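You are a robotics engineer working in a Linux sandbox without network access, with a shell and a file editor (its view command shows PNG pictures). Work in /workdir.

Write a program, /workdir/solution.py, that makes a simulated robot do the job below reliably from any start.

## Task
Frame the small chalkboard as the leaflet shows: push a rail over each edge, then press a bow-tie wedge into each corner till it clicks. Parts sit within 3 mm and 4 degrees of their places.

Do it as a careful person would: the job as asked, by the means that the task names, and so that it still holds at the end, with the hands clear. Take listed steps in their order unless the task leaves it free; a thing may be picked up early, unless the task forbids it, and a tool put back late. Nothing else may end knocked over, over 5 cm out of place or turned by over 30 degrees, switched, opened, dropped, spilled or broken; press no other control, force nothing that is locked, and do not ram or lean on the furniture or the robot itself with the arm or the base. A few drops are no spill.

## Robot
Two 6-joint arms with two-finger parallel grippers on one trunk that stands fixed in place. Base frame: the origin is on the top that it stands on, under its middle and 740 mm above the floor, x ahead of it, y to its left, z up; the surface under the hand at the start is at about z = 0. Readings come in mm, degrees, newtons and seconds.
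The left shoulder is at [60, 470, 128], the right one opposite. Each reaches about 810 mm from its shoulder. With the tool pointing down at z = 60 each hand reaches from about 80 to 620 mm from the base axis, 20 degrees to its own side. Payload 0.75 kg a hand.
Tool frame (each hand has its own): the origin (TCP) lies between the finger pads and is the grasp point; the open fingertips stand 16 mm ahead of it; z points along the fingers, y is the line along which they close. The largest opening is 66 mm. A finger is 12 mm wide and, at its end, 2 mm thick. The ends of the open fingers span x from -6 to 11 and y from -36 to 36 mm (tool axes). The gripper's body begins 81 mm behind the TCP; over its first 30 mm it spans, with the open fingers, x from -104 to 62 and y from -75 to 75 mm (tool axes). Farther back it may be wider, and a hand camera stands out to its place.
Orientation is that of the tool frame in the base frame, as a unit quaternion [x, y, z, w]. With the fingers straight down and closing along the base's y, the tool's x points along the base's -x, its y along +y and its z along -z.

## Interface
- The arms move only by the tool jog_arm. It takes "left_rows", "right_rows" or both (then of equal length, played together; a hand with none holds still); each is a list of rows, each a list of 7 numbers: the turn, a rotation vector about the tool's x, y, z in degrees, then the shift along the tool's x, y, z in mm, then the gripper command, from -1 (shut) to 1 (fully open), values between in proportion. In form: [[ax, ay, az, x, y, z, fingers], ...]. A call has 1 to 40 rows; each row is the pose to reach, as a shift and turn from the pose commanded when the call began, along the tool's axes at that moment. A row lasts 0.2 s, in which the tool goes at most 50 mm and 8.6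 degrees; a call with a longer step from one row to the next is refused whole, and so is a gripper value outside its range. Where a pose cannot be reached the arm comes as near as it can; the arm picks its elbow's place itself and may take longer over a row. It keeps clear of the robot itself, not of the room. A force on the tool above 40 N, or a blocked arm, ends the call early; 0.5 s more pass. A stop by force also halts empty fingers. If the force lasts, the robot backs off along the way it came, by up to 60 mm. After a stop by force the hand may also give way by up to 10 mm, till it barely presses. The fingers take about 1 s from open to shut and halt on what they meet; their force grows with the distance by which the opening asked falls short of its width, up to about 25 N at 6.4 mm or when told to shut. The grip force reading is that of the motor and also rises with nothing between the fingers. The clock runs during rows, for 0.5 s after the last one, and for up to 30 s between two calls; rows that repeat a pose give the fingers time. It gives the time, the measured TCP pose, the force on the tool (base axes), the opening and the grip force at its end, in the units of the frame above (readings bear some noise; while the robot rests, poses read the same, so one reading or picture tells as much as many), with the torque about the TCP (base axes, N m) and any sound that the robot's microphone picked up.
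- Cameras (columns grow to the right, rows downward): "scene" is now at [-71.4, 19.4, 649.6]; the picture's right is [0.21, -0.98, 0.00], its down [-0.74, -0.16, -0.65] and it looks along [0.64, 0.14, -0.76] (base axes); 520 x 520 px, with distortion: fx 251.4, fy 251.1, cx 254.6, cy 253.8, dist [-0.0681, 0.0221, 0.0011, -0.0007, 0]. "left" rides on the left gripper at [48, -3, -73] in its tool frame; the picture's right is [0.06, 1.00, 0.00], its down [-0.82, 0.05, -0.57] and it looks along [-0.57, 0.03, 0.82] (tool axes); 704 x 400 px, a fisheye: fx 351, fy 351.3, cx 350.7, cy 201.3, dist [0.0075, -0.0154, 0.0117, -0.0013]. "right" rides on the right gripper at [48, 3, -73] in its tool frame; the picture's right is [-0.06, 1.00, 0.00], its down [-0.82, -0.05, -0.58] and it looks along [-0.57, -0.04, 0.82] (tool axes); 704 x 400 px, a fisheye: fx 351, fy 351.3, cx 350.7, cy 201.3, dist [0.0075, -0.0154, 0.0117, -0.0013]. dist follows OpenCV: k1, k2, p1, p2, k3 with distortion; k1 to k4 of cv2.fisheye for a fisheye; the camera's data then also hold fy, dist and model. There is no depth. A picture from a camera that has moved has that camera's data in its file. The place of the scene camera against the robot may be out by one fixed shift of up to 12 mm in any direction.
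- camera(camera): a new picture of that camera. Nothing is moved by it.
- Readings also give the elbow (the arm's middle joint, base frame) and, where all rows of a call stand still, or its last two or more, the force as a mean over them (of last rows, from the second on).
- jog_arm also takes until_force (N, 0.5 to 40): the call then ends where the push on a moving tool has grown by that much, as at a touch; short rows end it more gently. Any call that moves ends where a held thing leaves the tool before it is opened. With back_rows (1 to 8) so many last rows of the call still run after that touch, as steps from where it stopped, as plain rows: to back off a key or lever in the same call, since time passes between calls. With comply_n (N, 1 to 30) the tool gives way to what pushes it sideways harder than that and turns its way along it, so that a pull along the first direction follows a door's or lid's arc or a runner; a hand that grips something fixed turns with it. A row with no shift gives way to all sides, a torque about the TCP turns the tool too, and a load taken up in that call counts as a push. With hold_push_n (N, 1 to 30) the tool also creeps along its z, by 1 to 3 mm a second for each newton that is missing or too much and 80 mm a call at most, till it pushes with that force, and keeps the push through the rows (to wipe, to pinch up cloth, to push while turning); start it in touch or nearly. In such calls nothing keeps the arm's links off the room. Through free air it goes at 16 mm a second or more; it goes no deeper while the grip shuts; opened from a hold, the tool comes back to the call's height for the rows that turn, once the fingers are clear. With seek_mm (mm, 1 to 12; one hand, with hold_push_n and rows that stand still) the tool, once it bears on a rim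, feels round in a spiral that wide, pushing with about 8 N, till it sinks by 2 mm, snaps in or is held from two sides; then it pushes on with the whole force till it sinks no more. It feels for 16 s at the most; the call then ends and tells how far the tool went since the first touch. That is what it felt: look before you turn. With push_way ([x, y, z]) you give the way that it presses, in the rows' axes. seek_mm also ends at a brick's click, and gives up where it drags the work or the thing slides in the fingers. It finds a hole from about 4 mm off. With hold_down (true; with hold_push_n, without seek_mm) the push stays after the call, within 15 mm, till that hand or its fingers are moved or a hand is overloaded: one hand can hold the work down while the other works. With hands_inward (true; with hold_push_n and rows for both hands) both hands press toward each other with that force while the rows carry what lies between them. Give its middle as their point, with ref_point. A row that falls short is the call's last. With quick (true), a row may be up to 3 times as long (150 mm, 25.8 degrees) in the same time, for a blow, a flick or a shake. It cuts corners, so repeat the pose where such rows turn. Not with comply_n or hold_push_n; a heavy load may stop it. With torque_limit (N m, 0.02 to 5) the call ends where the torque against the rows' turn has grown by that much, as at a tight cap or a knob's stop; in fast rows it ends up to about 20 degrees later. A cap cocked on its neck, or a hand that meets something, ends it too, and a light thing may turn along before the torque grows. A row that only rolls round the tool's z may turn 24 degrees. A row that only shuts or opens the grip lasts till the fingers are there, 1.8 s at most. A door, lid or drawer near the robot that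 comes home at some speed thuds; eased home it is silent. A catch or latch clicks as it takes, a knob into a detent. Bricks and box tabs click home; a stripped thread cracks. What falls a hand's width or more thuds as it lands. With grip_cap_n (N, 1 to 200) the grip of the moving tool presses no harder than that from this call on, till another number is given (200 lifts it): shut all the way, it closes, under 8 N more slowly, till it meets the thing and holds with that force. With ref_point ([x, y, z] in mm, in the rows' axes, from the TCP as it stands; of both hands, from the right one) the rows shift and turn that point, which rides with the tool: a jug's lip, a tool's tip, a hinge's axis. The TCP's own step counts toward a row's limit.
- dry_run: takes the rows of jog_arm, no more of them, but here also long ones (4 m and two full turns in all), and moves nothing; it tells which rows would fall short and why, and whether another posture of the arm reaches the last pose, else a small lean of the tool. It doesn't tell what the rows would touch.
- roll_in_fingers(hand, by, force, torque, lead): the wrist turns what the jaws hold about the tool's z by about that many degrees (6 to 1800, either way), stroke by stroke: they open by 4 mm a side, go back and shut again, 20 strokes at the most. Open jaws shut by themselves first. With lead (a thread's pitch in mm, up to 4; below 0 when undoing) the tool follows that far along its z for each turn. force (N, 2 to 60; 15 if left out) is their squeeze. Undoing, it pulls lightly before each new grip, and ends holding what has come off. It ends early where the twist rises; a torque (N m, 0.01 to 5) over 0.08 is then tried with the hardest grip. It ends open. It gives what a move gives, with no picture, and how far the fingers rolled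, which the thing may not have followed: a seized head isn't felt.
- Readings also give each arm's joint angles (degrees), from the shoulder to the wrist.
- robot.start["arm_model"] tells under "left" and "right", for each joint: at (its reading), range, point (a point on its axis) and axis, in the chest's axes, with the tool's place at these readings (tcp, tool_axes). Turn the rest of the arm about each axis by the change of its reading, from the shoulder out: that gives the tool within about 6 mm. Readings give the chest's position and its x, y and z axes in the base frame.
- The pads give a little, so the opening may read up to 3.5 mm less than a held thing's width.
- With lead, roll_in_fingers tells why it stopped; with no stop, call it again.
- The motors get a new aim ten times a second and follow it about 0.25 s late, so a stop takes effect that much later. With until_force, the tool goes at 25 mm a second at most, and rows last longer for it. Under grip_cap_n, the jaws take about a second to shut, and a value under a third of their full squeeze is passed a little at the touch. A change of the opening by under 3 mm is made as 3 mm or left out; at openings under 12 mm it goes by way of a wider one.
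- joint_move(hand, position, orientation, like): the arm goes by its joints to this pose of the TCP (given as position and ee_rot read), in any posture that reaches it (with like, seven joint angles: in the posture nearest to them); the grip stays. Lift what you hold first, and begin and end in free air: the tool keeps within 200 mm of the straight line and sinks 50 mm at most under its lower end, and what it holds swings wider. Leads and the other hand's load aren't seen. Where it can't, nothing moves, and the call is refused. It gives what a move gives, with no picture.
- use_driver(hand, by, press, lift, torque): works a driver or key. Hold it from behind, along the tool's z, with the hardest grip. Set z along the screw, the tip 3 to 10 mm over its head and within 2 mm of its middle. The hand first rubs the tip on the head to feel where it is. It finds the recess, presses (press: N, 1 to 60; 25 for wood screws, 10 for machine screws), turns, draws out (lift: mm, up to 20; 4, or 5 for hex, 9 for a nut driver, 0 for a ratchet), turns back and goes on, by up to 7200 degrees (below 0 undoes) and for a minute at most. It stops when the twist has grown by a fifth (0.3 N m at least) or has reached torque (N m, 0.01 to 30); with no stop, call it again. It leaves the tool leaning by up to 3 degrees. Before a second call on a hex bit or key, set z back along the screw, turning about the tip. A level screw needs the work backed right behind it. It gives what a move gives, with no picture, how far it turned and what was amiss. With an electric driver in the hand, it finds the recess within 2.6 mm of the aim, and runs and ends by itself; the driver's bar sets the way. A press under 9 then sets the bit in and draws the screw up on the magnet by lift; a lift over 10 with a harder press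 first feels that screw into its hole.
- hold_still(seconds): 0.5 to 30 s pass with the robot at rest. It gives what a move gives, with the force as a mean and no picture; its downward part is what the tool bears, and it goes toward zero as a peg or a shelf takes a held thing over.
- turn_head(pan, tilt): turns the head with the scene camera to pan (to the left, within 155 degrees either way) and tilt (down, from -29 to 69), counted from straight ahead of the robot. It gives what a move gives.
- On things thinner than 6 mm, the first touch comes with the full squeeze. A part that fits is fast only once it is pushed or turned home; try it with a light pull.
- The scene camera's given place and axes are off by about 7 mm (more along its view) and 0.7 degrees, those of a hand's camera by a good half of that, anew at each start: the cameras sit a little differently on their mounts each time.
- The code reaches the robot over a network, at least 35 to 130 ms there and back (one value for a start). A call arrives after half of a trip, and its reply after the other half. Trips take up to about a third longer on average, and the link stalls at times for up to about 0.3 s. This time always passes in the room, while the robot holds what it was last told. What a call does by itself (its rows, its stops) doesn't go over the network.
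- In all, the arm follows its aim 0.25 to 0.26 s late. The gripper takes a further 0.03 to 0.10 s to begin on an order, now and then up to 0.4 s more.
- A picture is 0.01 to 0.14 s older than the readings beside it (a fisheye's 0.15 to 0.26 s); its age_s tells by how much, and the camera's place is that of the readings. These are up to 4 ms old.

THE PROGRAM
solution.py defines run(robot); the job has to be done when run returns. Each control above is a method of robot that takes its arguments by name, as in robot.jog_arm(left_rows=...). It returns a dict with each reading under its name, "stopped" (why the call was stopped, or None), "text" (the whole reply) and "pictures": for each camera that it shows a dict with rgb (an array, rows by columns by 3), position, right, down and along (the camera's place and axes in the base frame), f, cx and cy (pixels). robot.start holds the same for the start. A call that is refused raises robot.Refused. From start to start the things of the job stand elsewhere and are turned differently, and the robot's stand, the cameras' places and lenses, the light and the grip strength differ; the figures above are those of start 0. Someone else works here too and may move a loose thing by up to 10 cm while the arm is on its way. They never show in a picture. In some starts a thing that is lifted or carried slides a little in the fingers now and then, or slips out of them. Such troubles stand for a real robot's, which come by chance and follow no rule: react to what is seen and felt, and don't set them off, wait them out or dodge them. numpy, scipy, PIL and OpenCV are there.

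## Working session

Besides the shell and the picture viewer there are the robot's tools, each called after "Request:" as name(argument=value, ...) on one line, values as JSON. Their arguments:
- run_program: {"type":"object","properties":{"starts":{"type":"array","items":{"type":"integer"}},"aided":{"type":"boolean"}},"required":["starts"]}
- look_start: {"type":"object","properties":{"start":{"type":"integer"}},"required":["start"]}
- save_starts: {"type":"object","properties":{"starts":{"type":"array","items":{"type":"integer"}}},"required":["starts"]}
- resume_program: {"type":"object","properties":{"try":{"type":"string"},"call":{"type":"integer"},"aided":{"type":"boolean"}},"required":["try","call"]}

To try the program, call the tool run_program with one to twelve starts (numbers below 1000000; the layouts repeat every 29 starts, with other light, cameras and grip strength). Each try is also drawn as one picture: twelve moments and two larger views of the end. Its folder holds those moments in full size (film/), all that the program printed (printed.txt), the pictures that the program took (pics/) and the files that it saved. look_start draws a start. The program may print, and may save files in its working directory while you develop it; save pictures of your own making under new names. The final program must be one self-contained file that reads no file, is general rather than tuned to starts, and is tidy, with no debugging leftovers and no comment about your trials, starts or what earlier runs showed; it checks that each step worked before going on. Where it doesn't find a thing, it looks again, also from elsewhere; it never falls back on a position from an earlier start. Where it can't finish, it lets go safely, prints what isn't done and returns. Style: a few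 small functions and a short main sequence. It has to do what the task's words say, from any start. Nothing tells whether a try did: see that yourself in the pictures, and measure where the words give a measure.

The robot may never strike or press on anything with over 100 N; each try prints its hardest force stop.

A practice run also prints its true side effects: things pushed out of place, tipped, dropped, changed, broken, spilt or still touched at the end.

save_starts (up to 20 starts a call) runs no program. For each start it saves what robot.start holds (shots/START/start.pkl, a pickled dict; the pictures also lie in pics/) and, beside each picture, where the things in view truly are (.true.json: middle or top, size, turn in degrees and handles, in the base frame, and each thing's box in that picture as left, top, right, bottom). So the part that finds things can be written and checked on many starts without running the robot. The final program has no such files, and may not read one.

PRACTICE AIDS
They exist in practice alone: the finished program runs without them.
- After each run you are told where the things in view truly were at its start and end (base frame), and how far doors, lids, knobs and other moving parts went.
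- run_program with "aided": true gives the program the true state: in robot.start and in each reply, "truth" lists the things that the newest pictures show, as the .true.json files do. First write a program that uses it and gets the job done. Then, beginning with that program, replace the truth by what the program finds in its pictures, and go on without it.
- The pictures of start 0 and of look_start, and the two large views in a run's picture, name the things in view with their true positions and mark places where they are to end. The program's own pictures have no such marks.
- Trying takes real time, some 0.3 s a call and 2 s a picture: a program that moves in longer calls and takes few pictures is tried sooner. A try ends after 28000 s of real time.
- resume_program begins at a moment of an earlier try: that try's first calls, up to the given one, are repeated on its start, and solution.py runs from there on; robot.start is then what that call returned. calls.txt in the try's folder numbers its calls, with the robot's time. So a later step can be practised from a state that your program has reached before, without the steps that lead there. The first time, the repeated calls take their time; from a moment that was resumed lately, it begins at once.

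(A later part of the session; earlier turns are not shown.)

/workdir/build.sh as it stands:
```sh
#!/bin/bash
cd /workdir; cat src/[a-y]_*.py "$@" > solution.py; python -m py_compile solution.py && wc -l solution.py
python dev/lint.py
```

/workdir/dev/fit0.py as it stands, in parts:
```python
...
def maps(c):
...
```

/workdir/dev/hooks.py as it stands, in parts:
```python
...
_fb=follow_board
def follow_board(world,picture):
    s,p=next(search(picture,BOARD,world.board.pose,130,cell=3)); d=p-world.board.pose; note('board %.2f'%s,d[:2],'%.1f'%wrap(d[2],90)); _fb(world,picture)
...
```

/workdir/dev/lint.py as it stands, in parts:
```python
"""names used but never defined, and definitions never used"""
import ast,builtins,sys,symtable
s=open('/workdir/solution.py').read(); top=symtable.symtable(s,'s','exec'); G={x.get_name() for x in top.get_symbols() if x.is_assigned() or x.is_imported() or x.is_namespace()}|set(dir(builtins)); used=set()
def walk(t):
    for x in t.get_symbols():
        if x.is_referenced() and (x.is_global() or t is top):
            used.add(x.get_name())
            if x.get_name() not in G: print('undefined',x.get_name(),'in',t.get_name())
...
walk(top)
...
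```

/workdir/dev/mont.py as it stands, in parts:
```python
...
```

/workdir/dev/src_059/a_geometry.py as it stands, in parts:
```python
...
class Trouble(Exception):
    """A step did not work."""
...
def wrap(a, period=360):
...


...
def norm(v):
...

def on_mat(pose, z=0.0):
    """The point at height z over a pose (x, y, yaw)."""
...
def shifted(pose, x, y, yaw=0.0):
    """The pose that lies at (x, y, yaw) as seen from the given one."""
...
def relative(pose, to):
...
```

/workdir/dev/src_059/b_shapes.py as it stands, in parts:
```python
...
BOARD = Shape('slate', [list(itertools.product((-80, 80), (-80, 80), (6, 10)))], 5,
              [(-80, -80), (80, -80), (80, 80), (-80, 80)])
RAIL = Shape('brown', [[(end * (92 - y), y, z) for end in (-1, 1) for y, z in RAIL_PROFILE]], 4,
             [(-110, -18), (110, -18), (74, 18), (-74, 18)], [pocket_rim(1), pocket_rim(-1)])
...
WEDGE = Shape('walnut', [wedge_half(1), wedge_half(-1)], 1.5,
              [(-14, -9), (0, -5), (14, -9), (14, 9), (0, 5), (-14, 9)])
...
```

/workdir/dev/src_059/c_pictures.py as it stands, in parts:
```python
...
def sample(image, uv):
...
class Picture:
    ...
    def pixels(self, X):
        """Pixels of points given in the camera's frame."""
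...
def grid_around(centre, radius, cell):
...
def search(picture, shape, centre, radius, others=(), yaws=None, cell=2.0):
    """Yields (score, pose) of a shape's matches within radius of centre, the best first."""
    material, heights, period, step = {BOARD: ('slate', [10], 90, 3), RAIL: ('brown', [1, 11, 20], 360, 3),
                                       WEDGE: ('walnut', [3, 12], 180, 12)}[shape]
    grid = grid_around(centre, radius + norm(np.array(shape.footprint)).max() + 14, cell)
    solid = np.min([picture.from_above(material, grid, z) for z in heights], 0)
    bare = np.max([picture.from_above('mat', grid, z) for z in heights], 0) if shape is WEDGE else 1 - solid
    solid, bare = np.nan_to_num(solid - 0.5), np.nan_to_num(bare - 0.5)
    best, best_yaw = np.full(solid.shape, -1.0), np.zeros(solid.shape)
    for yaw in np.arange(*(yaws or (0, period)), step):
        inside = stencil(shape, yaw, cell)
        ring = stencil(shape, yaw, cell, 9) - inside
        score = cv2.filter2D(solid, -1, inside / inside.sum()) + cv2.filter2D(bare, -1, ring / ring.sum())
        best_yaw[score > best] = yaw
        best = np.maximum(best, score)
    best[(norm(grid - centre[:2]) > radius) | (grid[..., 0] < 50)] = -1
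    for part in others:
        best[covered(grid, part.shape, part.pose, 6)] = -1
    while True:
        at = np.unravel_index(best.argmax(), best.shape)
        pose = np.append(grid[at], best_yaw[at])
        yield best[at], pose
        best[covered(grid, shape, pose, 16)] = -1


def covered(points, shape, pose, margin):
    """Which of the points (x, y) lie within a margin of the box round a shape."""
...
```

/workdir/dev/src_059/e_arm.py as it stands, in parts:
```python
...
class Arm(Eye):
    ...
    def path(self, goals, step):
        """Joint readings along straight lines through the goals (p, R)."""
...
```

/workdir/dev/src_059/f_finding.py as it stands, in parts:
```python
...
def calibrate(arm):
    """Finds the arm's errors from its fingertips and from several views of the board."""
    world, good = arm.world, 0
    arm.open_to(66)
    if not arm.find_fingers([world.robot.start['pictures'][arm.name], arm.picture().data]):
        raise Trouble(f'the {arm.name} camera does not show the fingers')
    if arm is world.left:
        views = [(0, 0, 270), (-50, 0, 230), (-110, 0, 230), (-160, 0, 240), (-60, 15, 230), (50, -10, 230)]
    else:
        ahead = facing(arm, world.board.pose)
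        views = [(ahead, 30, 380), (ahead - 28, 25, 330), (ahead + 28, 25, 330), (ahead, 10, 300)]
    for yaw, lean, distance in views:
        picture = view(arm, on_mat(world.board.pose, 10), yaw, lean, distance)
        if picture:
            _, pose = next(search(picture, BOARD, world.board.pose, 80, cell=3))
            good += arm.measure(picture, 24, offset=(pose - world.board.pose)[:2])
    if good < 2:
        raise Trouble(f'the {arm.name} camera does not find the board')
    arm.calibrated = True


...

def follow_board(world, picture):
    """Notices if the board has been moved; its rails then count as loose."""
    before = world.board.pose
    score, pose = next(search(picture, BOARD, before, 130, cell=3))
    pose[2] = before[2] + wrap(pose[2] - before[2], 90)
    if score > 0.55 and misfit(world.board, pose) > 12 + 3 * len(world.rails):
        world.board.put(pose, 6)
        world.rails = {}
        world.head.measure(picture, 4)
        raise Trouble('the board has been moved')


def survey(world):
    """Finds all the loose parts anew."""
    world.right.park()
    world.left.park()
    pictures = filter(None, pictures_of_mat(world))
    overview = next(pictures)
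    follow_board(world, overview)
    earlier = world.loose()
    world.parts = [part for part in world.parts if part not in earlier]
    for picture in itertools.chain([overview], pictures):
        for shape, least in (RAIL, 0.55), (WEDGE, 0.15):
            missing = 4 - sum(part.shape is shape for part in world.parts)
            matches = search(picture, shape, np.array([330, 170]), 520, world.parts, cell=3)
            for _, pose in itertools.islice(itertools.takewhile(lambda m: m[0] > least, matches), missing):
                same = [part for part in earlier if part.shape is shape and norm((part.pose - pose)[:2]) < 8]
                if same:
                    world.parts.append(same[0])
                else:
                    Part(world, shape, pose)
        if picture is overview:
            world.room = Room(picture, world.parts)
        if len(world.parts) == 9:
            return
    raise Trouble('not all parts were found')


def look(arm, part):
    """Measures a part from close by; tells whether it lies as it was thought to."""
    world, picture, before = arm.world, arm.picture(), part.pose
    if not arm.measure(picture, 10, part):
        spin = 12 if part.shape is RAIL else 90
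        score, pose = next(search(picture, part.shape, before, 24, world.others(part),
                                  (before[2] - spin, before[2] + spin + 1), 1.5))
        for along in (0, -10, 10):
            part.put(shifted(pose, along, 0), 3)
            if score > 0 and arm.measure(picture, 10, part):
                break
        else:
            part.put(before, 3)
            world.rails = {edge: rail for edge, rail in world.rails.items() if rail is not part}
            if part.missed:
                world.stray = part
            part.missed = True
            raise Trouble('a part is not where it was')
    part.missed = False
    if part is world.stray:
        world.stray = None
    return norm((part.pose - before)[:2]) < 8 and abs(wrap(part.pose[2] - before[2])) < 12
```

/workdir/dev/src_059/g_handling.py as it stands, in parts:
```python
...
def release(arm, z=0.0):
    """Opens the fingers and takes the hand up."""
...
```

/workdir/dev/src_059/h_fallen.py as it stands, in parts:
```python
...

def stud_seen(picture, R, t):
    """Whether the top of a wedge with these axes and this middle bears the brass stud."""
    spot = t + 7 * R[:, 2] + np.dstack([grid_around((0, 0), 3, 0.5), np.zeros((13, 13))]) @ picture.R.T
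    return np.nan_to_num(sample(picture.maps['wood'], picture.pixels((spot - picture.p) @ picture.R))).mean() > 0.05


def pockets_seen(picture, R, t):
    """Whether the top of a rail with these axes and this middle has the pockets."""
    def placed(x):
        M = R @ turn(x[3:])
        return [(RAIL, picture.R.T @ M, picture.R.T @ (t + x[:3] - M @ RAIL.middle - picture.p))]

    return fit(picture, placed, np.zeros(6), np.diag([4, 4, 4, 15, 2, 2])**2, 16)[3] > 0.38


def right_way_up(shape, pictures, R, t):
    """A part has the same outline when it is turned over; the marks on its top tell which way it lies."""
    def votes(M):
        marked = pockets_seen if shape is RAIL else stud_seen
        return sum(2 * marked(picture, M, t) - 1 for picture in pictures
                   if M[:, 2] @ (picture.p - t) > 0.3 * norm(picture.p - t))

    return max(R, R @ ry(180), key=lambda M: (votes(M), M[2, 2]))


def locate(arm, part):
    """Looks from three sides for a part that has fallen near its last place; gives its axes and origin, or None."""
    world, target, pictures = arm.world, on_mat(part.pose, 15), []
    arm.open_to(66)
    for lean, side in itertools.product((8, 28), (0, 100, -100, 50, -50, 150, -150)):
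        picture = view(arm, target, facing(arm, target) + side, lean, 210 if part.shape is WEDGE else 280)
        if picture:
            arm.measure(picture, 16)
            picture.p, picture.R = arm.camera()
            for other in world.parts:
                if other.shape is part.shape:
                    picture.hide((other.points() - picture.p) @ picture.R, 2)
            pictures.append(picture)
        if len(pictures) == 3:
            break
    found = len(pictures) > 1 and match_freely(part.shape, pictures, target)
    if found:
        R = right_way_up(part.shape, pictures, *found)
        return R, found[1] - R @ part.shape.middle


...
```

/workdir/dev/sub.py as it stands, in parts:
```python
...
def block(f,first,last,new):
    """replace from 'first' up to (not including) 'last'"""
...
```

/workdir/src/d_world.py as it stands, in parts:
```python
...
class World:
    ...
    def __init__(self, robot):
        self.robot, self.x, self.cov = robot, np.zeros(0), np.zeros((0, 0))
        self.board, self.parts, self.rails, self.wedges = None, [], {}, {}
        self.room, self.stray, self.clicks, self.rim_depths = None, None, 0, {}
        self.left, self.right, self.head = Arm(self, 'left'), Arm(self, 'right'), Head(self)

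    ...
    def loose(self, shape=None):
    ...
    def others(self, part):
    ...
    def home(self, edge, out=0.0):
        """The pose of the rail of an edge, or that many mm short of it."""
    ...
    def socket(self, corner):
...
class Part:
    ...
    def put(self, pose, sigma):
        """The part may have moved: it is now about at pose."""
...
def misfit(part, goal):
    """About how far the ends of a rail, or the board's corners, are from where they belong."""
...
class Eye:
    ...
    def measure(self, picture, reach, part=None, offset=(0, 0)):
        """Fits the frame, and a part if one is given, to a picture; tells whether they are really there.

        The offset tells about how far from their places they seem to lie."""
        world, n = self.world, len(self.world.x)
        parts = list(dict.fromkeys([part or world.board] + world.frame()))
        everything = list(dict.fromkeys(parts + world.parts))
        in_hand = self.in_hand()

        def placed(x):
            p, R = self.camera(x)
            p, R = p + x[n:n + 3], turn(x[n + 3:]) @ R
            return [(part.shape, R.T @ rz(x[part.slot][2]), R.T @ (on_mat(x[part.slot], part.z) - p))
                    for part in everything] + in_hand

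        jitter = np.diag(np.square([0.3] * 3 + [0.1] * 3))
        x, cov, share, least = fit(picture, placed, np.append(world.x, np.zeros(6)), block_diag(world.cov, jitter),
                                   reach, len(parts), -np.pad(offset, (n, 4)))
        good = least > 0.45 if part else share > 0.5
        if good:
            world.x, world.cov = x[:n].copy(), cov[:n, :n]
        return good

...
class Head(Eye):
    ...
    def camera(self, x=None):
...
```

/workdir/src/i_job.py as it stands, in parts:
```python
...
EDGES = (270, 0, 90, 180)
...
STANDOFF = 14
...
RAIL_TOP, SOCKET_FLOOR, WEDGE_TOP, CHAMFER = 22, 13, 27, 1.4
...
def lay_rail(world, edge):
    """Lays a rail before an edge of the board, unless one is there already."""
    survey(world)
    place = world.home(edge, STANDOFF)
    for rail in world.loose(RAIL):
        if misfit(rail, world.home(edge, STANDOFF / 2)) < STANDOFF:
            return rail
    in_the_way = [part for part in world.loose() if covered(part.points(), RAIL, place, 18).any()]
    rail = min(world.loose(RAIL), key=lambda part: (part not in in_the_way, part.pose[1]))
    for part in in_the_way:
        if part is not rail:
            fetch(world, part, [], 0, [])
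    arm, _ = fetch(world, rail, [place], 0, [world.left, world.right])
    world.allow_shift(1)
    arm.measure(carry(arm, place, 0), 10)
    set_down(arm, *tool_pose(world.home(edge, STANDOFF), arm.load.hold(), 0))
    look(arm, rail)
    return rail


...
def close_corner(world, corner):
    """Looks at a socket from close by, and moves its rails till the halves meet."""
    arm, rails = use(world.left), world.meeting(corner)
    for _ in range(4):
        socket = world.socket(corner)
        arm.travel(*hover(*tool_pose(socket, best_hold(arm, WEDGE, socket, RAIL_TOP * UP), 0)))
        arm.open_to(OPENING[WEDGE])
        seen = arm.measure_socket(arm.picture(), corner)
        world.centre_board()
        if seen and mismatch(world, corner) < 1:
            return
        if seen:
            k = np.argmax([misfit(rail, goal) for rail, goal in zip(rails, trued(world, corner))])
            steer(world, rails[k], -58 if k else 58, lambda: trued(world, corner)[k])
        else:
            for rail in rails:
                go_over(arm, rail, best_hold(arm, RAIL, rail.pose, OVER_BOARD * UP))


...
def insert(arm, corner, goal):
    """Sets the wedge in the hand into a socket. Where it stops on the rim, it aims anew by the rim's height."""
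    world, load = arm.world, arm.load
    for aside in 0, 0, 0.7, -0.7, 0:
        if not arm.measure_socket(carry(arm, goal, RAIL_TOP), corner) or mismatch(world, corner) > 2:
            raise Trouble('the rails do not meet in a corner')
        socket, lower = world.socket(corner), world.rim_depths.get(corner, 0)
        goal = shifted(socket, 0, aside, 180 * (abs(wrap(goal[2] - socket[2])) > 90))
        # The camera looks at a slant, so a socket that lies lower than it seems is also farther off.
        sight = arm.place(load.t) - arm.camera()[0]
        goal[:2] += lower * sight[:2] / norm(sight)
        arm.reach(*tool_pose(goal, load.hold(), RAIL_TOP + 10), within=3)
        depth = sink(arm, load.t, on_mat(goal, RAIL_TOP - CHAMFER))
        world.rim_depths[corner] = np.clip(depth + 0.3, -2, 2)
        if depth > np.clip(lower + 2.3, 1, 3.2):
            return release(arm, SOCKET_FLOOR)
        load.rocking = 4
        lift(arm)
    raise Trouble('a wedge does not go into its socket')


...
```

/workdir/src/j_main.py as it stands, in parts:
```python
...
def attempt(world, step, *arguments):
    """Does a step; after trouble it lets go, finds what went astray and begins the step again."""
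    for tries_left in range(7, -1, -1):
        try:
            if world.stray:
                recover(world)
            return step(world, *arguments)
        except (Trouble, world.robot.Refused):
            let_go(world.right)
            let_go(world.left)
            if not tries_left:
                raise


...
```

```bash
cd /workdir && rm -rf dev/src_064 && cp -r src dev/src_064 && python - <<'E'
import sys; sys.path.insert(0,'dev'); from sub import *
# calibration views
sub('src/f_finding.py',"""        views = [(ahead, 30, 380), (ahead - 28, 25, 330), (ahead + 28, 25, 330), (ahead, 10, 300)]
""","""        views = [(ahead + side, lean, distance) for side, lean, distance in [
            (0, 30, 380), (-28, 35, 430), (-28, 25, 330), (0, 10, 300), (28, 25, 330), (28, 35, 430)]]
""")
# board moved
block('src/f_finding.py','def follow_board','def survey','''def follow_board(world, picture):
    """Notices if the board has been moved; its rails then count as loose."""
    before = world.board.pose
    score, pose = next(search(picture, BOARD, before, 130, cell=3))
    pose[2] = before[2] + wrap(pose[2] - before[2], 90)
    # A rail hides an edge, which makes the board seem to lie farther from it.
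    railed = any(part.shape is RAIL and norm((part.pose - before)[:2]) < 115 for part in world.parts)
    if score > 0.45 and misfit(world.board, pose) > (20 if railed else 11):
        for part in [*world.wedges.values(), world.board]:
            part.put(shifted(pose, *relative(part.pose, before)), 6)
        world.rails = {}
        world.head.measure(picture, 4)
        raise Trouble('the board has been moved')


''')
sub('src/f_finding.py','''    """Finds all the loose parts anew."""''','''    """Finds all the loose parts anew. A rail that lies at an edge of the board counts as that edge's."""''')
sub('src/f_finding.py',"520, world.parts, cell=3)","520, world.parts + world.phantoms, cell=3)")
sub('src/f_finding.py',"""        if len(world.parts) == 9:
            return
    raise Trouble('not all parts were found')
""","""        if len(world.parts) == 9:
            break
    else:
        world.phantoms = []
        raise Trouble('not all parts were found')
    for edge, rail in itertools.product(EDGES, world.loose(RAIL)):
        if misfit(rail, world.home(edge, STANDOFF / 2)) < STANDOFF:
            world.rails.setdefault(edge, rail)
""")
block('src/f_finding.py','def look(',None,'''def stud_seen(picture, R, t):
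    """Whether the top of a wedge with these axes and this middle bears the brass stud."""
    spot = t + 7 * R[:, 2] + np.dstack([grid_around((0, 0), 3, 0.5), np.zeros((13, 13))]) @ picture.R.T
    return np.nan_to_num(sample(picture.maps['wood'], picture.pixels((spot - picture.p) @ picture.R))).mean() > 0.05


def look(arm, part):
    """Measures a part from close by; tells whether it lies as it was thought to."""
    def upright():
        return arm.measure(picture, 10, part) and (
            part.shape is RAIL or stud_seen(picture, np.eye(3), on_mat(part.pose, part.z) + WEDGE.middle))

    world, picture, before = arm.world, arm.picture(), part.pose
    if not upright():
        spin = 12 if part.shape is RAIL else 90
        score, pose = next(search(picture, part.shape, before, 24, world.others(part),
                                  (before[2] - spin, before[2] + spin + 1), 1.5))
        for along in (0, -10, 10):
            part.put(shifted(pose, along, 0), 3)
            if score > 0 and upright():
                break
        else:
            part.put(before, 3)
            world.rails = {edge: rail for edge, rail in world.rails.items() if rail is not part}
            if part.missed:
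                world.stray = part
            part.missed = True
            raise Trouble('a part is not where it was')
    part.missed = False
    if part is world.stray:
        world.stray = None
    return norm((part.pose - before)[:2]) < 8 and abs(wrap(part.pose[2] - before[2])) < 12


''')
block('src/h_fallen.py','def stud_seen','def pockets_seen','')
sub('src/h_fallen.py',"""            picture.p, picture.R = arm.camera()
""","")
sub('src/h_fallen.py',"""            world.stray = None
            return
""","""            world.stray = None
            world.phantoms.append(part)
            return
""")
sub('src/d_world.py',"""        good = least > 0.45 if part else share > 0.5
        if good:
            world.x, world.cov = x[:n].copy(), cov[:n, :n]
""","""        good = least > 0.33 if part else share > 0.5
        if good:
            world.x, world.cov = x[:n].copy(), cov[:n, :n]
            picture.p, picture.R = self.camera()
""")
sub('src/d_world.py',"""        self.room, self.stray, self.clicks, self.rim_depths = None, None, 0, {}
""","""        self.room, self.stray, self.phantoms, self.clicks, self.rim_depths = None, None, [], 0, {}
""")
sub('src/c_pictures.py',"best[covered(grid, part.shape, part.pose, 6)] = -1","best[covered(grid, part.shape, part.pose, 16 if part.shape is shape else 6)] = -1")
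sub('src/i_job.py',"""    place = world.home(edge, STANDOFF)
    for rail in world.loose(RAIL):
        if misfit(rail, world.home(edge, STANDOFF / 2)) < STANDOFF:
            return rail
""","""    if edge in world.rails:
        return world.rails[edge]
    place = world.home(edge, STANDOFF)
""")
sub('src/i_job.py',"""    world, load = arm.world, arm.load
    for aside""","""    world, load = arm.world, arm.load
    stops = world.rim_depths.setdefault(corner, [])
    for aside""")
sub('src/i_job.py',"""        socket, lower = world.socket(corner), world.rim_depths.get(corner, 0)
""","""        socket = world.socket(corner)
""")
sub('src/i_job.py',"""        goal[:2] += lower * sight[:2] / norm(sight)
""","""        goal[:2] += np.clip(np.mean(stops) + 0.3 if stops else 0, -2, 1) * sight[:2] / norm(sight)
""")
sub('src/i_job.py',"""        world.rim_depths[corner] = np.clip(depth + 0.3, -2, 2)
        if depth > np.clip(lower + 2.3, 1, 3.2):
            return release(arm, SOCKET_FLOOR)
""","""        if depth > max(2.2 - 0.25 * len(stops), 1.2):
            return release(arm, SOCKET_FLOOR)
        stops.append(depth)
""")
sub('src/j_main.py',"range(7, -1, -1)","range(11, -1, -1)")
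E
git diff --no-index dev/src_064 src | grep -c '^[+-]'; tail -5 src/f_finding.py | cat -A | tail -4; sed -n 120,140p dev/hooks.py | cut -c1-220; cat dev/go.py
```

```text
0
        world.stray = None$
    return norm((part.pose - before)[:2]) < 8 and abs(wrap(part.pose[2] - before[2])) < 12$
$
$
    def enc(o):
        if isinstance(o,Shape): return ('shape',{BOARD:'BOARD',RAIL:'RAIL',WEDGE:'WEDGE'}[o])
        if isinstance(o,type) and o.__name__ in('World','Arm','Head','Part','Room','Load'): return ('shape',o.__name__)
    class P(pickle.Pickler):
        def persistent_id(s,o): return enc(o)
    import io,zlib
    free=W.room.free; W.room.free=np.int8(np.clip(free,-100,100).round()); grid=W.room.grid; W.room.grid=grid[:1,:1]
    b=io.BytesIO(); P(b,2).dump((W,NCALL[0])); open(name+'.snap','wb').write(zlib.compress(b.getvalue())); W.room.free=free; W.room.grid=grid
    for o in objs: o.robot=keep
    note('SNAP',name)
def unsnap(robot):
    import io,zlib,base64
    class U(pickle.Unpickler):
        def persistent_load(s,k): return globals()[k[1]]
    W,NCALL[0]=U(io.BytesIO(zlib.decompress(base64.b64decode(SNAP)))).load(); W.room.free=np.float32(W.room.free)
    for o in (W,W.left,W.right): o.robot=robot
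    if not W.right.calibrated: robot.start['pictures']=robot._r.camera(camera='right')['pictures']
    for k,v in dict(stray=None,clicks=0,rim_depths={}).items(): W.__dict__.setdefault(k,v)
    for A in (W.left,W.right): A.__dict__.setdefault('holding',False); A.base=on_mat(SHOULDER*[1,A.side,1])
    for p in W.parts: p.__dict__.setdefault('missed',False); p.__dict__.setdefault('tried',[])
    if W.step[0]=='g': W.step=('fit_wedge' if len(W.rails)==4 else 'fit_rail',W.step[1])
main=go_onbash: git: command not found
```

```bash
cd /workdir && python - <<'E'
import sys; sys.path.insert(0,'dev'); from sub import *
sub('dev/hooks.py',"dict(stray=None,clicks=0,rim_depths={}).items(): W.__dict__.setdefault(k,v)","dict(stray=None,clicks=0,phantoms=[]).items(): W.__dict__.setdefault(k,v)\n    W.rim_depths={}")
E
./build.sh && python dev/lint.py 1; ./build.sh dev/hooks.py
```

```text
1622 solution.py
unused {'run', 'RAIL_PROFILE'}
unused attrs set() {'__init__'}
long []
1776 solution.py
undefined LAST in fit
undefined LAST in measure
undefined LAST in ms
undefined LAST in lm
undefined SNAP in unsnap
```

Request:
run_program(starts=[51,52,36,46,53,54])

```text
start 51: the program ran to its end; ended at 1118 s after 616 calls; force stops 0; side effects: none; picture: runs/065_start51/film.png
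truly, at the start (base frame, mm): grooved frame rail middle [381.0, 467.0, 11.0], turned -164.0 degrees; grooved frame rail middle [308.0, 56.0, 11.0], turned -170.0 degrees; grooved frame rail middle [291.0, -66.0, 11.0], turned 179.0 degrees; grooved frame rail middle [394.0, 615.0, 11.0], turned -24.0 degrees; bow-tie wedge middle [415.0, 338.0, 7.0], turned -175.0 degrees; bow-tie wedge middle [347.0, 360.0, 7.0], turned 85.0 degrees; bow-tie wedge middle [227.0, -186.0, 7.0], turned 80.0 degrees; bow-tie wedge middle [466.0, 70.0, 7.0], turned 72.0 degrees; pumpkin rib middle [300.0, -249.0, 67.0], turned 90.0 degrees; pumpkin rib middle [365.0, -249.0, 67.0], turned 90.0 degrees; small lettered chalkboard middle [360.0, 225.0, 8.0], turned -90.0 degrees; pumpkin rib middle [430.0, -249.0, 67.0], turned 90.0 degrees; frame leaflet middle [619.0, 225.0, 133.0], turned -90.0 degrees
truly, at the end (base frame, mm): grooved frame rail middle [454.0, 225.0, 11.0], turned 90.0 degrees; grooved frame rail middle [362.0, 134.0, 11.0], turned 0.0 degrees; grooved frame rail middle [270.0, 227.0, 11.0], turned -90.0 degrees; grooved frame rail middle [362.0, 318.0, 11.0], turned 179.0 degrees; bow-tie wedge middle [272.0, 137.0, 20.0], turned 89.0 degrees; bow-tie wedge middle [452.0, 135.0, 20.0], turned 179.0 degrees; bow-tie wedge middle [272.0, 317.0, 20.0], turned 180.0 degrees; bow-tie wedge middle [453.0, 315.0, 20.0], turned 90.0 degrees; pumpkin rib middle [300.0, -249.0, 67.0], turned 90.0 degrees; pumpkin rib middle [365.0, -249.0, 67.0], turned 90.0 degrees; slotted oak stand middle [365.0, -435.0, 64.0], turned -90.0 degrees; pumpkin rib middle [430.0, -249.0, 67.0], turned 90.0 degrees; small lettered chalkboard middle [362.0, 226.0, 8.0], turned -90.0 degrees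; lantern roof middle [285.0, 772.0, 34.0], turned -88.0 degrees; pumpkin leaflet middle [619.0, -435.0, 133.0], turned -90.0 degrees
The chalkboard is framed.
cpu 37.519060878 calls 616 pics 87

start 52: the program ran to its end; ended at 1530 s after 844 calls; force stops 0; side effects: none; picture: runs/065_start52/film.png
truly, at the start (base frame, mm): grooved frame rail middle [294.0, 386.0, 11.0], turned -168.0 degrees; grooved frame rail middle [372.0, -59.0, 11.0], turned -3.0 degrees; grooved frame rail middle [448.0, -156.0, 11.0], turned 160.0 degrees; grooved frame rail middle [269.0, 272.0, 11.0], turned -173.0 degrees; bow-tie wedge middle [426.0, 279.0, 7.0], turned -64.0 degrees; bow-tie wedge middle [367.0, 479.0, 7.0], turned 166.0 degrees; bow-tie wedge middle [383.0, 8.0, 7.0], turned -19.0 degrees; bow-tie wedge middle [213.0, -226.0, 7.0], turned -63.0 degrees; small lettered chalkboard middle [360.0, 125.0, 8.0], turned -90.0 degrees; pumpkin rib middle [365.0, -349.0, 67.0], turned 90.0 degrees; pumpkin rib middle [300.0, -349.0, 67.0], turned 90.0 degrees; pumpkin rib middle [430.0, -349.0, 67.0], turned 90.0 degrees; frame leaflet middle [593.0, 238.0, 133.0], turned -93.0 degrees
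truly, at the end (base frame, mm): grooved frame rail middle [357.0, 220.0, 11.0], turned -179.0 degrees; grooved frame rail middle [451.0, 129.0, 11.0], turned 91.0 degrees; grooved frame rail middle [361.0, 35.0, 11.0], turned 1.0 degrees; grooved frame rail middle [267.0, 126.0, 11.0], turned -89.0 degrees; bow-tie wedge middle [451.0, 39.0, 20.0], turned 1.0 degrees; bow-tie wedge middle [271.0, 36.0, 20.0], turned 91.0 degrees; bow-tie wedge middle [448.0, 219.0, 20.0], turned 91.0 degrees; bow-tie wedge middle [268.0, 216.0, 20.0], turned -179.0 degrees; pumpkin rib middle [300.0, -349.0, 67.0], turned 90.0 degrees; pumpkin rib middle [365.0, -349.0, 67.0], turned 90.0 degrees; pumpkin rib middle [430.0, -349.0, 67.0], turned 90.0 degrees; slotted oak stand middle [365.0, -535.0, 64.0], turned -90.0 degrees; lantern roof middle [285.0, 672.0, 34.0], turned -88.0 degrees; carrying ring middle [150.0, 730.0, 24.0], turned -60.0 degrees; grooved corner post middle [310.0, 800.0, 70.0], turned 0.0 degrees; grooved corner post middle [380.0, 800.0, 70.0], turned 90.0 degrees
The chalkboard is framed.
cpu 47.323315566 calls 844 pics 133

start 36: the program ran to its end; ended at 1073 s after 589 calls; force stops 0; side effects: none; picture: runs/065_start36/film.png
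truly, at the start (base frame, mm): grooved frame rail middle [371.0, 390.0, 11.0], turned -172.0 degrees; grooved frame rail middle [488.0, 62.0, 11.0], turned -89.0 degrees; grooved frame rail middle [388.0, -133.0, 11.0], turned 5.0 degrees; grooved frame rail middle [150.0, 181.0, 11.0], turned 163.0 degrees; bow-tie wedge middle [251.0, 501.0, 7.0], turned 103.0 degrees; bow-tie wedge middle [528.0, 386.0, 7.0], turned -70.0 degrees; bow-tie wedge middle [256.0, -196.0, 7.0], turned 103.0 degrees; bow-tie wedge middle [300.0, -38.0, 7.0], turned -145.0 degrees; small lettered chalkboard middle [360.0, 125.0, 8.0], turned -90.0 degrees; lantern roof middle [285.0, 672.0, 34.0], turned -88.0 degrees; pumpkin rib middle [300.0, -349.0, 67.0], turned 90.0 degrees; frame leaflet middle [619.0, 125.0, 133.0], turned -90.0 degrees; pumpkin rib middle [365.0, -349.0, 67.0], turned 90.0 degrees; grooved corner post middle [380.0, 800.0, 70.0], turned 90.0 degrees; pumpkin rib middle [430.0, -349.0, 67.0], turned 90.0 degrees; grooved corner post middle [310.0, 800.0, 70.0], turned 0.0 degrees
truly, at the end (base frame, mm): grooved frame rail middle [359.0, 219.0, 11.0], turned 180.0 degrees; grooved frame rail middle [360.0, 34.0, 11.0], turned 0.0 degrees; grooved frame rail middle [452.0, 126.0, 11.0], turned 90.0 degrees; grooved frame rail middle [267.0, 127.0, 11.0], turned -90.0 degrees; bow-tie wedge middle [270.0, 37.0, 20.0], turned -90.0 degrees; bow-tie wedge middle [450.0, 36.0, 20.0], turned 0.0 degrees; bow-tie wedge middle [269.0, 217.0, 20.0], turned -180.0 degrees; bow-tie wedge middle [449.0, 216.0, 20.0], turned -90.0 degrees; pumpkin rib middle [300.0, -349.0, 67.0], turned 90.0 degrees; pumpkin rib middle [365.0, -349.0, 67.0], turned 90.0 degrees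; pumpkin rib middle [430.0, -349.0, 67.0], turned 90.0 degrees; slotted oak stand middle [365.0, -535.0, 64.0], turned -90.0 degrees; lantern roof middle [285.0, 672.0, 34.0], turned -88.0 degrees; carrying ring middle [150.0, 730.0, 24.0], turned -60.0 degrees; grooved corner post middle [310.0, 800.0, 70.0], turned 0.0 degrees; grooved corner post middle [380.0, 800.0, 70.0], turned 90.0 degrees
The chalkboard is framed.
cpu 34.362983652 calls 589 pics 83

start 46: the program ran to its end; ended at 1205 s after 667 calls; force stops 0; side effects: none; picture: runs/065_start46/film.png
truly, at the start (base frame, mm): grooved frame rail middle [327.0, 376.0, 11.0], turned 177.0 degrees; grooved frame rail middle [307.0, -3.0, 11.0], turned -173.0 degrees; grooved frame rail middle [338.0, -107.0, 11.0], turned -16.0 degrees; grooved frame rail middle [336.0, 318.0, 11.0], turned -180.0 degrees; bow-tie wedge middle [179.0, 159.0, 7.0], turned 72.0 degrees; bow-tie wedge middle [322.0, 446.0, 7.0], turned -35.0 degrees; bow-tie wedge middle [530.0, -89.0, 7.0], turned 88.0 degrees; bow-tie wedge middle [345.0, -277.0, 7.0], turned -168.0 degrees; small lettered chalkboard middle [360.0, 125.0, 8.0], turned -90.0 degrees; pumpkin rib middle [365.0, -349.0, 67.0], turned 90.0 degrees; pumpkin rib middle [300.0, -349.0, 67.0], turned 90.0 degrees; pumpkin rib middle [430.0, -349.0, 67.0], turned 90.0 degrees; frame leaflet middle [598.0, 184.0, 133.0], turned -93.0 degrees
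truly, at the end (base frame, mm): grooved frame rail middle [362.0, 217.0, 11.0], turned 179.0 degrees; grooved frame rail middle [268.0, 126.0, 11.0], turned -91.0 degrees; grooved frame rail middle [360.0, 33.0, 11.0], turned -1.0 degrees; grooved frame rail middle [453.0, 123.0, 11.0], turned 89.0 degrees; bow-tie wedge middle [450.0, 33.0, 20.0], turned 179.0 degrees; bow-tie wedge middle [270.0, 36.0, 20.0], turned -91.0 degrees; bow-tie wedge middle [452.0, 213.0, 20.0], turned 89.0 degrees; bow-tie wedge middle [272.0, 216.0, 20.0], turned -1.0 degrees; pumpkin rib middle [300.0, -349.0, 67.0], turned 90.0 degrees; pumpkin rib middle [365.0, -349.0, 67.0], turned 90.0 degrees; pumpkin rib middle [430.0, -349.0, 67.0], turned 90.0 degrees; slotted oak stand middle [365.0, -535.0, 64.0], turned -90.0 degrees; lantern roof middle [285.0, 672.0, 34.0], turned -88.0 degrees; carrying ring middle [150.0, 730.0, 24.0], turned -60.0 degrees; grooved corner post middle [310.0, 800.0, 70.0], turned 0.0 degrees; grooved corner post middle [380.0, 800.0, 70.0], turned 90.0 degrees
The chalkboard is framed.
cpu 45.368471682 calls 667 pics 96

start 53: the program ran to its end; ended at 1254 s after 675 calls; force stops 0; side effects: none; picture: runs/065_start53/film.png
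truly, at the start (base frame, mm): grooved frame rail middle [402.0, 408.0, 11.0], turned 3.0 degrees; grooved frame rail middle [347.0, -66.0, 11.0], turned 6.0 degrees; grooved frame rail middle [360.0, -130.0, 11.0], turned 0.0 degrees; grooved frame rail middle [305.0, 270.0, 11.0], turned -169.0 degrees; bow-tie wedge middle [181.0, 399.0, 7.0], turned -176.0 degrees; bow-tie wedge middle [504.0, 503.0, 7.0], turned 61.0 degrees; bow-tie wedge middle [241.0, -198.0, 7.0], turned 63.0 degrees; bow-tie wedge middle [203.0, 44.0, 7.0], turned 145.0 degrees; small lettered chalkboard middle [360.0, 125.0, 8.0], turned -90.0 degrees; frame leaflet middle [598.0, 68.0, 133.0], turned -95.0 degrees; pumpkin rib middle [365.0, -349.0, 67.0], turned 90.0 degrees; pumpkin rib middle [300.0, -349.0, 67.0], turned 90.0 degrees; pumpkin rib middle [430.0, -349.0, 67.0], turned 90.0 degrees; lantern roof middle [285.0, 672.0, 34.0], turned -88.0 degrees
truly, at the end (base frame, mm): grooved frame rail middle [357.0, 218.0, 11.0], turned -179.0 degrees; grooved frame rail middle [451.0, 127.0, 11.0], turned 91.0 degrees; grooved frame rail middle [360.0, 34.0, 11.0], turned 1.0 degrees; grooved frame rail middle [266.0, 125.0, 11.0], turned -89.0 degrees; bow-tie wedge middle [270.0, 35.0, 20.0], turned 91.0 degrees; bow-tie wedge middle [450.0, 37.0, 20.0], turned -179.0 degrees; bow-tie wedge middle [267.0, 215.0, 20.0], turned -179.0 degrees; bow-tie wedge middle [447.0, 217.0, 20.0], turned -89.0 degrees; pumpkin rib middle [300.0, -349.0, 67.0], turned 90.0 degrees; pumpkin rib middle [365.0, -349.0, 67.0], turned 90.0 degrees; pumpkin rib middle [430.0, -349.0, 67.0], turned 90.0 degrees; slotted oak stand middle [365.0, -535.0, 64.0], turned -90.0 degrees; lantern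 roof middle [285.0, 672.0, 34.0], turned -88.0 degrees; carrying ring middle [150.0, 730.0, 24.0], turned -60.0 degrees; grooved corner post middle [310.0, 800.0, 70.0], turned 0.0 degrees; grooved corner post middle [380.0, 800.0, 70.0], turned 90.0 degrees
The chalkboard is framed.
cpu 41.254243141 calls 675 pics 101

start 54: the program ran to its end; ended at 1633 s after 914 calls; force stops 0; side effects: none; picture: runs/065_start54/film.png
truly, at the start (base frame, mm): grooved frame rail middle [369.0, 396.0, 11.0], turned -170.0 degrees; grooved frame rail middle [312.0, -82.0, 11.0], turned 168.0 degrees; grooved frame rail middle [421.0, -188.0, 11.0], turned -167.0 degrees; grooved frame rail middle [377.0, 299.0, 11.0], turned 172.0 degrees; bow-tie wedge middle [365.0, 487.0, 7.0], turned 109.0 degrees; bow-tie wedge middle [540.0, 483.0, 7.0], turned 111.0 degrees; bow-tie wedge middle [243.0, 23.0, 7.0], turned 166.0 degrees; bow-tie wedge middle [237.0, 82.0, 7.0], turned 102.0 degrees; pumpkin rib middle [365.0, -349.0, 67.0], turned 90.0 degrees; pumpkin rib middle [430.0, -349.0, 67.0], turned 90.0 degrees; slotted oak stand middle [365.0, -535.0, 64.0], turned -90.0 degrees; pumpkin rib middle [300.0, -349.0, 67.0], turned 90.0 degrees; pumpkin leaflet middle [619.0, -535.0, 133.0], turned -90.0 degrees; small lettered chalkboard middle [360.0, 125.0, 8.0], turned -90.0 degrees; frame leaflet middle [614.0, 158.0, 133.0], turned -89.0 degrees
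truly, at the end (base frame, mm): grooved frame rail middle [356.0, 216.0, 11.0], turned -180.0 degrees; grooved frame rail middle [356.0, 32.0, 11.0], turned 0.0 degrees; grooved frame rail middle [264.0, 124.0, 11.0], turned -90.0 degrees; grooved frame rail middle [448.0, 124.0, 11.0], turned 90.0 degrees; bow-tie wedge middle [447.0, 214.0, 20.0], turned -90.0 degrees; bow-tie wedge middle [266.0, 34.0, 20.0], turned -90.0 degrees; bow-tie wedge middle [446.0, 34.0, 20.0], turned 0.0 degrees; bow-tie wedge middle [266.0, 214.0, 20.0], turned 180.0 degrees; pumpkin rib middle [300.0, -349.0, 67.0], turned 90.0 degrees; pumpkin rib middle [365.0, -349.0, 67.0], turned 90.0 degrees; pumpkin rib middle [430.0, -349.0, 67.0], turned 90.0 degrees; slotted oak stand middle [365.0, -535.0, 64.0], turned -90.0 degrees; lantern roof middle [285.0, 672.0, 34.0], turned -88.0 degrees; carrying ring middle [150.0, 730.0, 24.0], turned -60.0 degrees; grooved corner post middle [310.0, 800.0, 70.0], turned 0.0 degrees; grooved corner post middle [380.0, 800.0, 70.0], turned 90.0 degrees
The chalkboard is framed.
cpu 42.11602264 calls 914 pics 126
```

```bash
cd /workdir && cat > dev/tr.sh <<'E'
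for d in runs/$1*/; do echo "$(basename $d): $(grep -E '^ *[0-9]+ {2,4}!! (fit_|recover|find)' $d/trace.txt | sed -E "s/^ *([0-9]+) +!! ([a-z_]+) [A-Za-z]+\('?([^']*)'?\)/\1 \3;/" | cut -c1-60 | tr '\n' ' ') | sinks $(grep -A40 ' sink left' $d/trace.txt | grep -E '^ *[0-9]+ +-> -?[0-9]' | awk '{printf "%.1f ",$3}')"; done
E
bash dev/tr.sh 065
```

```text
065_start36: 159 a part is not where it was;  | sinks 3.4 4.2 2.9 -5.4 4.2 
065_start46: 41 a part is not where it was; 152 the fingers missed a part; 159 a part is not where it was;  | sinks 4.3 -0.9 4.6 3.7 3.6 
065_start51: 101 a part is not where it was;  | sinks 5.4 4.7 4.9 4.1 
065_start52: 330 a rail did not go over its edge; 639 a part slipped out of the fingers; 716 the fingers missed a part;  | sinks 3.9 4.3 4.3 4.9 
065_start53: 180 a part slipped out of the fingers; 334 the fingers missed a part;  | sinks 2.4 6.2 5.5 4.2 
065_start54: 446 a wedge did not click;  | sinks 1.3 1.0 -3.4 1.5 4.5 5.8 4.7 4.8 
```

```bash
cd /workdir && s(){ echo "== $1"; awk -v a=$2 -v b=$3 '($1>=a && $1<=b)' runs/065_start$1/trace.txt | grep -vE "let_go|survey|easiest|detours|-> None|-> <" | cut -c1-${4:-170}; }; s 46 140 160; s 52 706 716; s 53 325 334
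```

```text
== 46
141      look right R[361.38  21.32  -0.31]
142        measure True [0.95 0.89] R[361.14  21.55  -0.34] jit 0.20 0.11
142       -> True 0.1s
142    steer  R[361.14  21.55  -0.34] 0 
143      . move True z 260.0 miss [-1.1  -0.97 -2.87] [0.74 0.04 0.04] F [-0.1 -1.2 -0.9]
146      . move True z 80.4 miss [1.91 1.18 0.62] [ 0.53 -0.43  0.02] F [-3.7  5.8 -2. ]
147      look left R[361.14  21.55  -0.34]
148        measure True [0.89 0.77] R[360.72  22.66  -0.17] jit 0.20 0.08 [2.41 0.14 0.7 ] [  1.39 -13.72   0.35]
148       -> True 0.1s
148      grasp left [356.72  22.67  30.4 ] y180l0s0 36
149        . move True z 50.4 miss [ 0.57  1.14 -1.26] [ 0.32 -0.17  0.02] F [-3.4  5.  -1.4]
150        . move True z 30.4 miss [ 0.89  0.04 -0.61] [ 0.2  -0.17  0.03] F [ 1.4 -1.1  3.2]
152        !! grasp Trouble('the fingers missed a part')
152      !! steer Trouble('the fingers missed a part')
152    !! fit_rail Trouble('the fingers missed a part')
154  fit_rail  0
154    steer  R[360.72  22.66  -0.17] 0 
157      . move True z 80.4 miss [ 2.07  2.3  -0.6 ] [ 0.43 -0.16  0.11] F [-0.3  0.7 -0.1]
158      look left R[360.72  22.66  -0.17]
159        measure False [0.44 0.  ] R[360.72  22.66  -0.17] jit 0.10 0.04 [2.41 0.14 0.7 ] [  1.39 -13.72   0.35]
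159        !! look Trouble('a part is not where it was')
159      !! steer Trouble('a part is not where it was')
159    !! fit_rail Trouble('a part is not where it was')
160  fit_rail  0
160    lay_rail  0
== 52
706      measure True [0.85 0.  ] B[356.41 130.88   1.63] jit 0.02 0.03
706     -> ([[0.03, 0.45, -0.89], [-0.07, 0.89, 0.45], [1.0, 0.05, 0.06]], array([230.2 , -43.47,  12.01])) 1.5s
706    lay_flat right W[228.8  -45.02 -27.36] y114l-86s3 [230.2  -43.47  12.01]
710      grasp right [219.39 -38.78  27.57] y-29l32s3 13
711        . move True z 47.6 miss [-1.5   0.52  1.61] [ 0.1  -0.17 -0.07] F [ 0.6  4.9 -0.8]
712        . move True z 27.6 miss [0.03 0.17 2.78] [-0.03 -0.07  0.01] F [0.  0.9 1.4]
713        . move True z 27.6 miss [ 0.13 -0.14  2.49] [-0.03 -0.07  0.01] F [-0.8  0.5  2.9]
714        . move True z 27.6 miss [ 0.03 -0.24  2.39] [-0.03 -0.08  0.  ] F [0.1 0.5 1.8]
716        !! grasp Trouble('the fingers missed a part')
716      !! lay_flat Trouble('the fingers missed a part')
716    !! recover Trouble('the fingers missed a part')
== 53
325      board 0.56 [6. 3.] -0.2
325     -> B[358.02 125.17   0.24] R[265.05 124.68 -89.6 ] R[358.49  32.85   0.22] R[450.6  125.76  90.18] R[ 357.52  217.   -179.75] W[ 237. -196.  108.] W[180. 398.  48
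325    fetch  W[180. 398.  48.] ([268.08  34.6  -44.69] [268.08  34.6  135.31]) 16 (left)
327       -> (left [-0.   -8.85 21.66]y-90l-20s0 [268.08  34.6  -44.69]) 0.0s
329      look left W[180. 398.  48.]
330        measure True [0.77 0.61] W[180.32 399.51  49.42] jit 0.04 0.02
330       -> True 0.1s
330      grasp left [187.04 393.75  21.66] y-41l-20s0 28 3
331        . move True z 41.7 miss [ 1.06 -0.2  -0.31] [-0.13 -0.29  0.1 ] F [ 2.4  0.2 -1.3]
332        . move True z 21.7 miss [ 0.81 -0.75  0.03] [-0.07 -0.17 -0.01] F [ 0.1 -0.8  2.7]
334        !! grasp Trouble('the fingers missed a part')
334      !! fetch Trouble('the fingers missed a part')
334    !! fit_wedge Trouble('the fingers missed a part')
```

```bash
cd /workdir && s(){ echo "== $1"; awk -v a=$2 -v b=$3 '($1>=a && $1<=b)' runs/065_start$1/trace.txt | grep -vE "let_go|survey|easiest|detours|-> None|-> <|\. move" | cut -c1-${4:-170}; }; s 46 161 166 260; s 53 335 350 260; s 52 300 345 200; s 36 150 165 260; s 51 95 106 260
```

```text
== 46
162        board 0.57 [9. 0.] 0.5
== 53
336  fit_wedge  270
336    close_corner  270
340         gaps [-0.66 -0.4   0.32] [-0.72 -0.17 -0.05] [-0.02 -0.93  0.14] [-0.98  0.87 -0.41] share 1.00
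343      board 0.56 [6. 3.] -0.2
343     -> B[357.82 125.3    0.2 ] R[264.87 124.86 -89.51] R[358.4   32.96   0.17] R[450.43 125.87  90.23] R[ 357.4   217.09 -179.92] W[ 237. -196.  108.] W[117. 323.  60.] W[203.02 -45.76   0.75] W[501. 500.  96.] 0.5s
343    fetch  W[117. 323.  60.] ([268.02  34.78 -44.67] [268.02  34.78 135.33]) 16 (left)
346       -> (left [-0.   -8.85 21.66]y-90l-20s0 [268.02  34.78 -44.67]) 0.0s
348      look left W[117. 323.  60.]
349        measure True [0.84 0.64] W[116.06 323.67  54.95] jit 0.03 0.01
349       -> True 0.2s
349      grasp left [123.31 318.59  21.66] y-35l-20s0 28 3
== 52
300      . nudge [-0.87 -0.72 -0.14] got [-1.49 -0.62  0.59] -0.34 lead [ 0.25 -0.24  0.13] F [-2.1  1.8 -0.1]
301      measure True [0.98 1.  ] R[ 357.37  222.89 -179.64] jit 0.35 0.08 [-0.66 -0.68 -0.64] [1.03 2.4  0.17] [ 4.54  0.22 -0.06] [ 0.67 -0.08 -0.19]
304      . nudge [ 0.67 -0.07  0.19] got [ 1.07 -0.91 -0.35] 0.22 lead [ 0.18  0.12 -0.13] F [ 3.8 -3.2  3.9]
305      measure True [0.97 0.98] R[ 358.52  222.06 -179.46] jit 0.19 0.06 [-0.39 -0.94 -0.38] [1.03 2.41 0.17] [ 4.55  0.23 -0.06] [-0.48  0.76 -0.01]
308      . nudge [-0.49  0.76  0.01] got [-1.19  1.35 -0.11] -0.11 lead [ 0.09 -0.13  0.07] F [-0.3 -0.5 -0.1]
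309      measure True [0.97 0.97] R[ 357.2   223.26 -179.56] jit 0.06 0.01 [-0.35 -0.92 -0.36] [1.03 2.42 0.17] [ 4.55  0.23 -0.06] [ 0.82 -0.45 -0.11]
312      . nudge [ 0.83 -0.45  0.11] got [ 0.95 -0.77  0.41] 0.12 lead [-0.06 -0.31  0.12] F [-3.1  1.4 -0.2]
315      look left R[ 358.15  222.49 -179.45]
316        measure True [0.99 1.  ] R[ 358.85  222.92 -179.25] jit 0.08 0.03 [-0.27 -0.57 -0.29] [0.92 0.52 0.1 ] [ 6.57  4.08 -2.72] [-0.85 -0.17  0.19]
316       -> True 0.1s
316  SNAP 316
316  fit_wedge  270
316    fit_rail  90
316      steer  R[446.75 138.18  87.84] 0 
319        look left R[446.75 138.18  87.84]
320          measure False [0.52 0.  ] R[446.75 138.18  87.84] jit 0.16 0.07 [-0.27 -0.57 -0.29] [0.92 0.52 0.1 ] [ 6.57  4.08 -2.72] [-0.85 -0.17  0.19]
320          measure True [0.71 0.61] R[453.3  114.45  89.8 ] jit 0.16 0.06 [-0.17 -0.71 -0.35] [ 1.35 -0.25 -0.58] [-17.17  -2.16  -0.75] [-0.81 -0.05  0.18]
320         -> False 0.3s
320        grasp left [453.29 110.45  30.4 ] y-90l0s0 36
326        measure False [0.51 0.12] R[453.3  114.45  89.8 ] jit 0.11 0.03 [-0.17 -0.71 -0.35] [ 1.35 -0.25 -0.58] [-17.17  -2.16  -0.75] [-0.81 -0.05  0.18]
329        look left R[453.3  114.45  89.8 ]
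330          measure True [0.77 0.6 ] R[456.54 113.38  90.  ] jit 0.25 0.09 [-0.14 -0.19 -0.12] [ 1.62 -0.58 -0.76] [-18.25  -5.38  -0.56] [-0.92 -0.01  0.18]
330         -> True 0.2s
330      !! fit_rail Trouble('a rail did not go over its edge')
330    !! fit_wedge Trouble('a rail did not go over its edge')
331  fit_wedge  270
331    fit_rail  90
331      steer  R[456.54 113.38  90.  ] 0 
334        look left R[456.54 113.38  90.  ]
335          measure False [0.67 0.  ] R[456.54 113.38  90.  ] jit 0.11 0.05 [-0.14 -0.19 -0.12] [ 1.62 -0.58 -0.76] [-18.25  -5.38  -0.56] [-0.92 -0.01  0.18]
335          measure True [0.92 0.81] R[457.16 134.02  90.14] jit 0.13 0.05 [-0.12 -0.36 -0.01] [ 1.62 -0.7  -0.76] [ 2.37 -6.2  -0.42] [-0.07  0.17  0.12]
335         -> False 0.3s
335        grasp left [457.15 138.02  30.4 ] y90l0s0 36
341        measure True [0.98 0.98] R[457.99 133.51  90.02] jit 0.11 0.03 [-0.1  -0.35 -0.02] [ 1.62 -0.73 -0.73] [ 1.86 -7.   -0.54] [ 0.16  0.5  -0.03]
== 36
151            measure True [0.95 1.  ] B[362.8  128.58   0.05] jit 0.16 0.03 [-0.21  0.42 -0.59 -0.03  0.91 -2.88  1.07  2.76]
154            measure True [0.93 0.97] B[362.65 128.54   0.05] jit 0.06 0.07 [-0.19  0.44 -0.57 -0.04  0.91 -2.81  1.17  2.75]
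156         -> (right [ 4.   0.  22.9]y0l0s0 [198 -44 135]) 1.6s
158        look right R[ 390. -127.    6.]
159          measure False [0.25 0.  ] R[ 390. -127.    6.] jit 0.11 0.05
159          !! look Trouble('a part is not where it was')
159        !! fetch Trouble('a part is not where it was')
159      !! lay_rail Trouble('a part is not where it was')
159    !! fit_rail Trouble('a part is not where it was')
160  fit_rail  90
160    lay_rail  90
162        board 0.60 [9. 6.] -0.0
162       -> B[362.65 128.54   0.05] R[270.85 128.93 -90.25] R[362.64  36.9   -0.06] R[ 480. -172.    6.] R[375. 398. 189.] W[ 258. -190.  144.] W[303. -31.  84.] W[252. 509. 144.] W[531. 395. 144.] 3.2s
162      fetch  R[ 480. -172.    6.] ([468.65 128.63  90.05]) 0 (left right)
164         -> (right [ 4.   0.  22.9]y0l0s0 [198 -44 135]) 0.0s
== 51
 95          measure True [0.96 0.86] W[198.82 -11.54   0.09] jit 0.05 0.02
 95         -> True 0.1s
 95      fetch  R[315.  65. 192.] ([365.28 125.45   1.1 ]) 0 (left right)
 97         -> (left [ 4.   0.  22.9]y0l0s0 [365.28 125.45   1.1 ]) 0.0s
100        look left R[315.  65. 192.]
101          measure False [0.29 0.  ] R[315.  65. 192.] jit 0.15 0.08
101          measure False [0.57 0.02] R[295.5  78.5 192. ] jit 0.14 0.08
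101          measure False [0.55 0.03] R[305.28  80.58 192.  ] jit 0.15 0.08
101          measure False [0.58 0.03] R[285.72  76.42 192.  ] jit 0.15 0.08
101          !! look Trouble('a part is not where it was')
101        !! fetch Trouble('a part is not where it was')
101      !! lay_rail Trouble('a part is not where it was')
101    !! fit_rail Trouble('a part is not where it was')
102  fit_rail  0
102    lay_rail  0
104        board 0.60 [12.  0.] -1.0
104       -> B[361.69 232.44   0.99] R[269.53 229.9  -88.56] R[234.  71. 192.] R[384. 473. 198.] R[390. 620. 336.] W[ 234. -175.  120.] W[198.82 -11.54   0.09] W[414. 344.  48.] W[345. 365. 132.] 3.1s
104      fetch  R[234.  71. 192.] ([363.53 126.46   0.99]) 0 (left right)
106         -> (left [ 4.   0.  22.9]y0l0s0 [363.53 126.46   0.99]) 0.0s
```

```bash
cd /workdir/dev; awk '($1>=280 && $1<=300)' ../runs/065_start52/trace.txt | grep -E "measure|steer" | cut -c1-200; python v.py 65/52 316 320 330 335 sc=1 cols=2
```

```text
283        measure True [0.91 0.92] R[ 358.94  237.21 -179.62] jit 0.06 0.03 [-1.32  0.1  -1.42] [0.93 2.2  0.03] [ 3.91  0.22 -0.13] [ -1.14 -13.83  -0.23]
288      measure True [0.95 1.  ] R[ 358.68  237.89 -179.73] jit 0.13 0.03 [-1.46  0.06 -1.3 ] [1.09 2.45 0.16] [ 4.48  0.22 -0.03] [ -0.72 -14.93  -0.25]
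293      measure True [0.99 1.  ] R[ 360.    224.63 -179.2 ] jit 0.11 0.04 [-1.26 -0.06 -1.16] [1.06 2.41 0.17] [ 4.51  0.21 -0.05] [-1.95 -1.73  0.27]
297      measure True [0.98 0.97] R[ 358.92  223.55 -179.31] jit 0.18 0.07 [-0.83 -0.35 -0.92] [1.04 2.38 0.18] [ 4.54  0.21 -0.06] [-0.88 -0.71  0.14]
```

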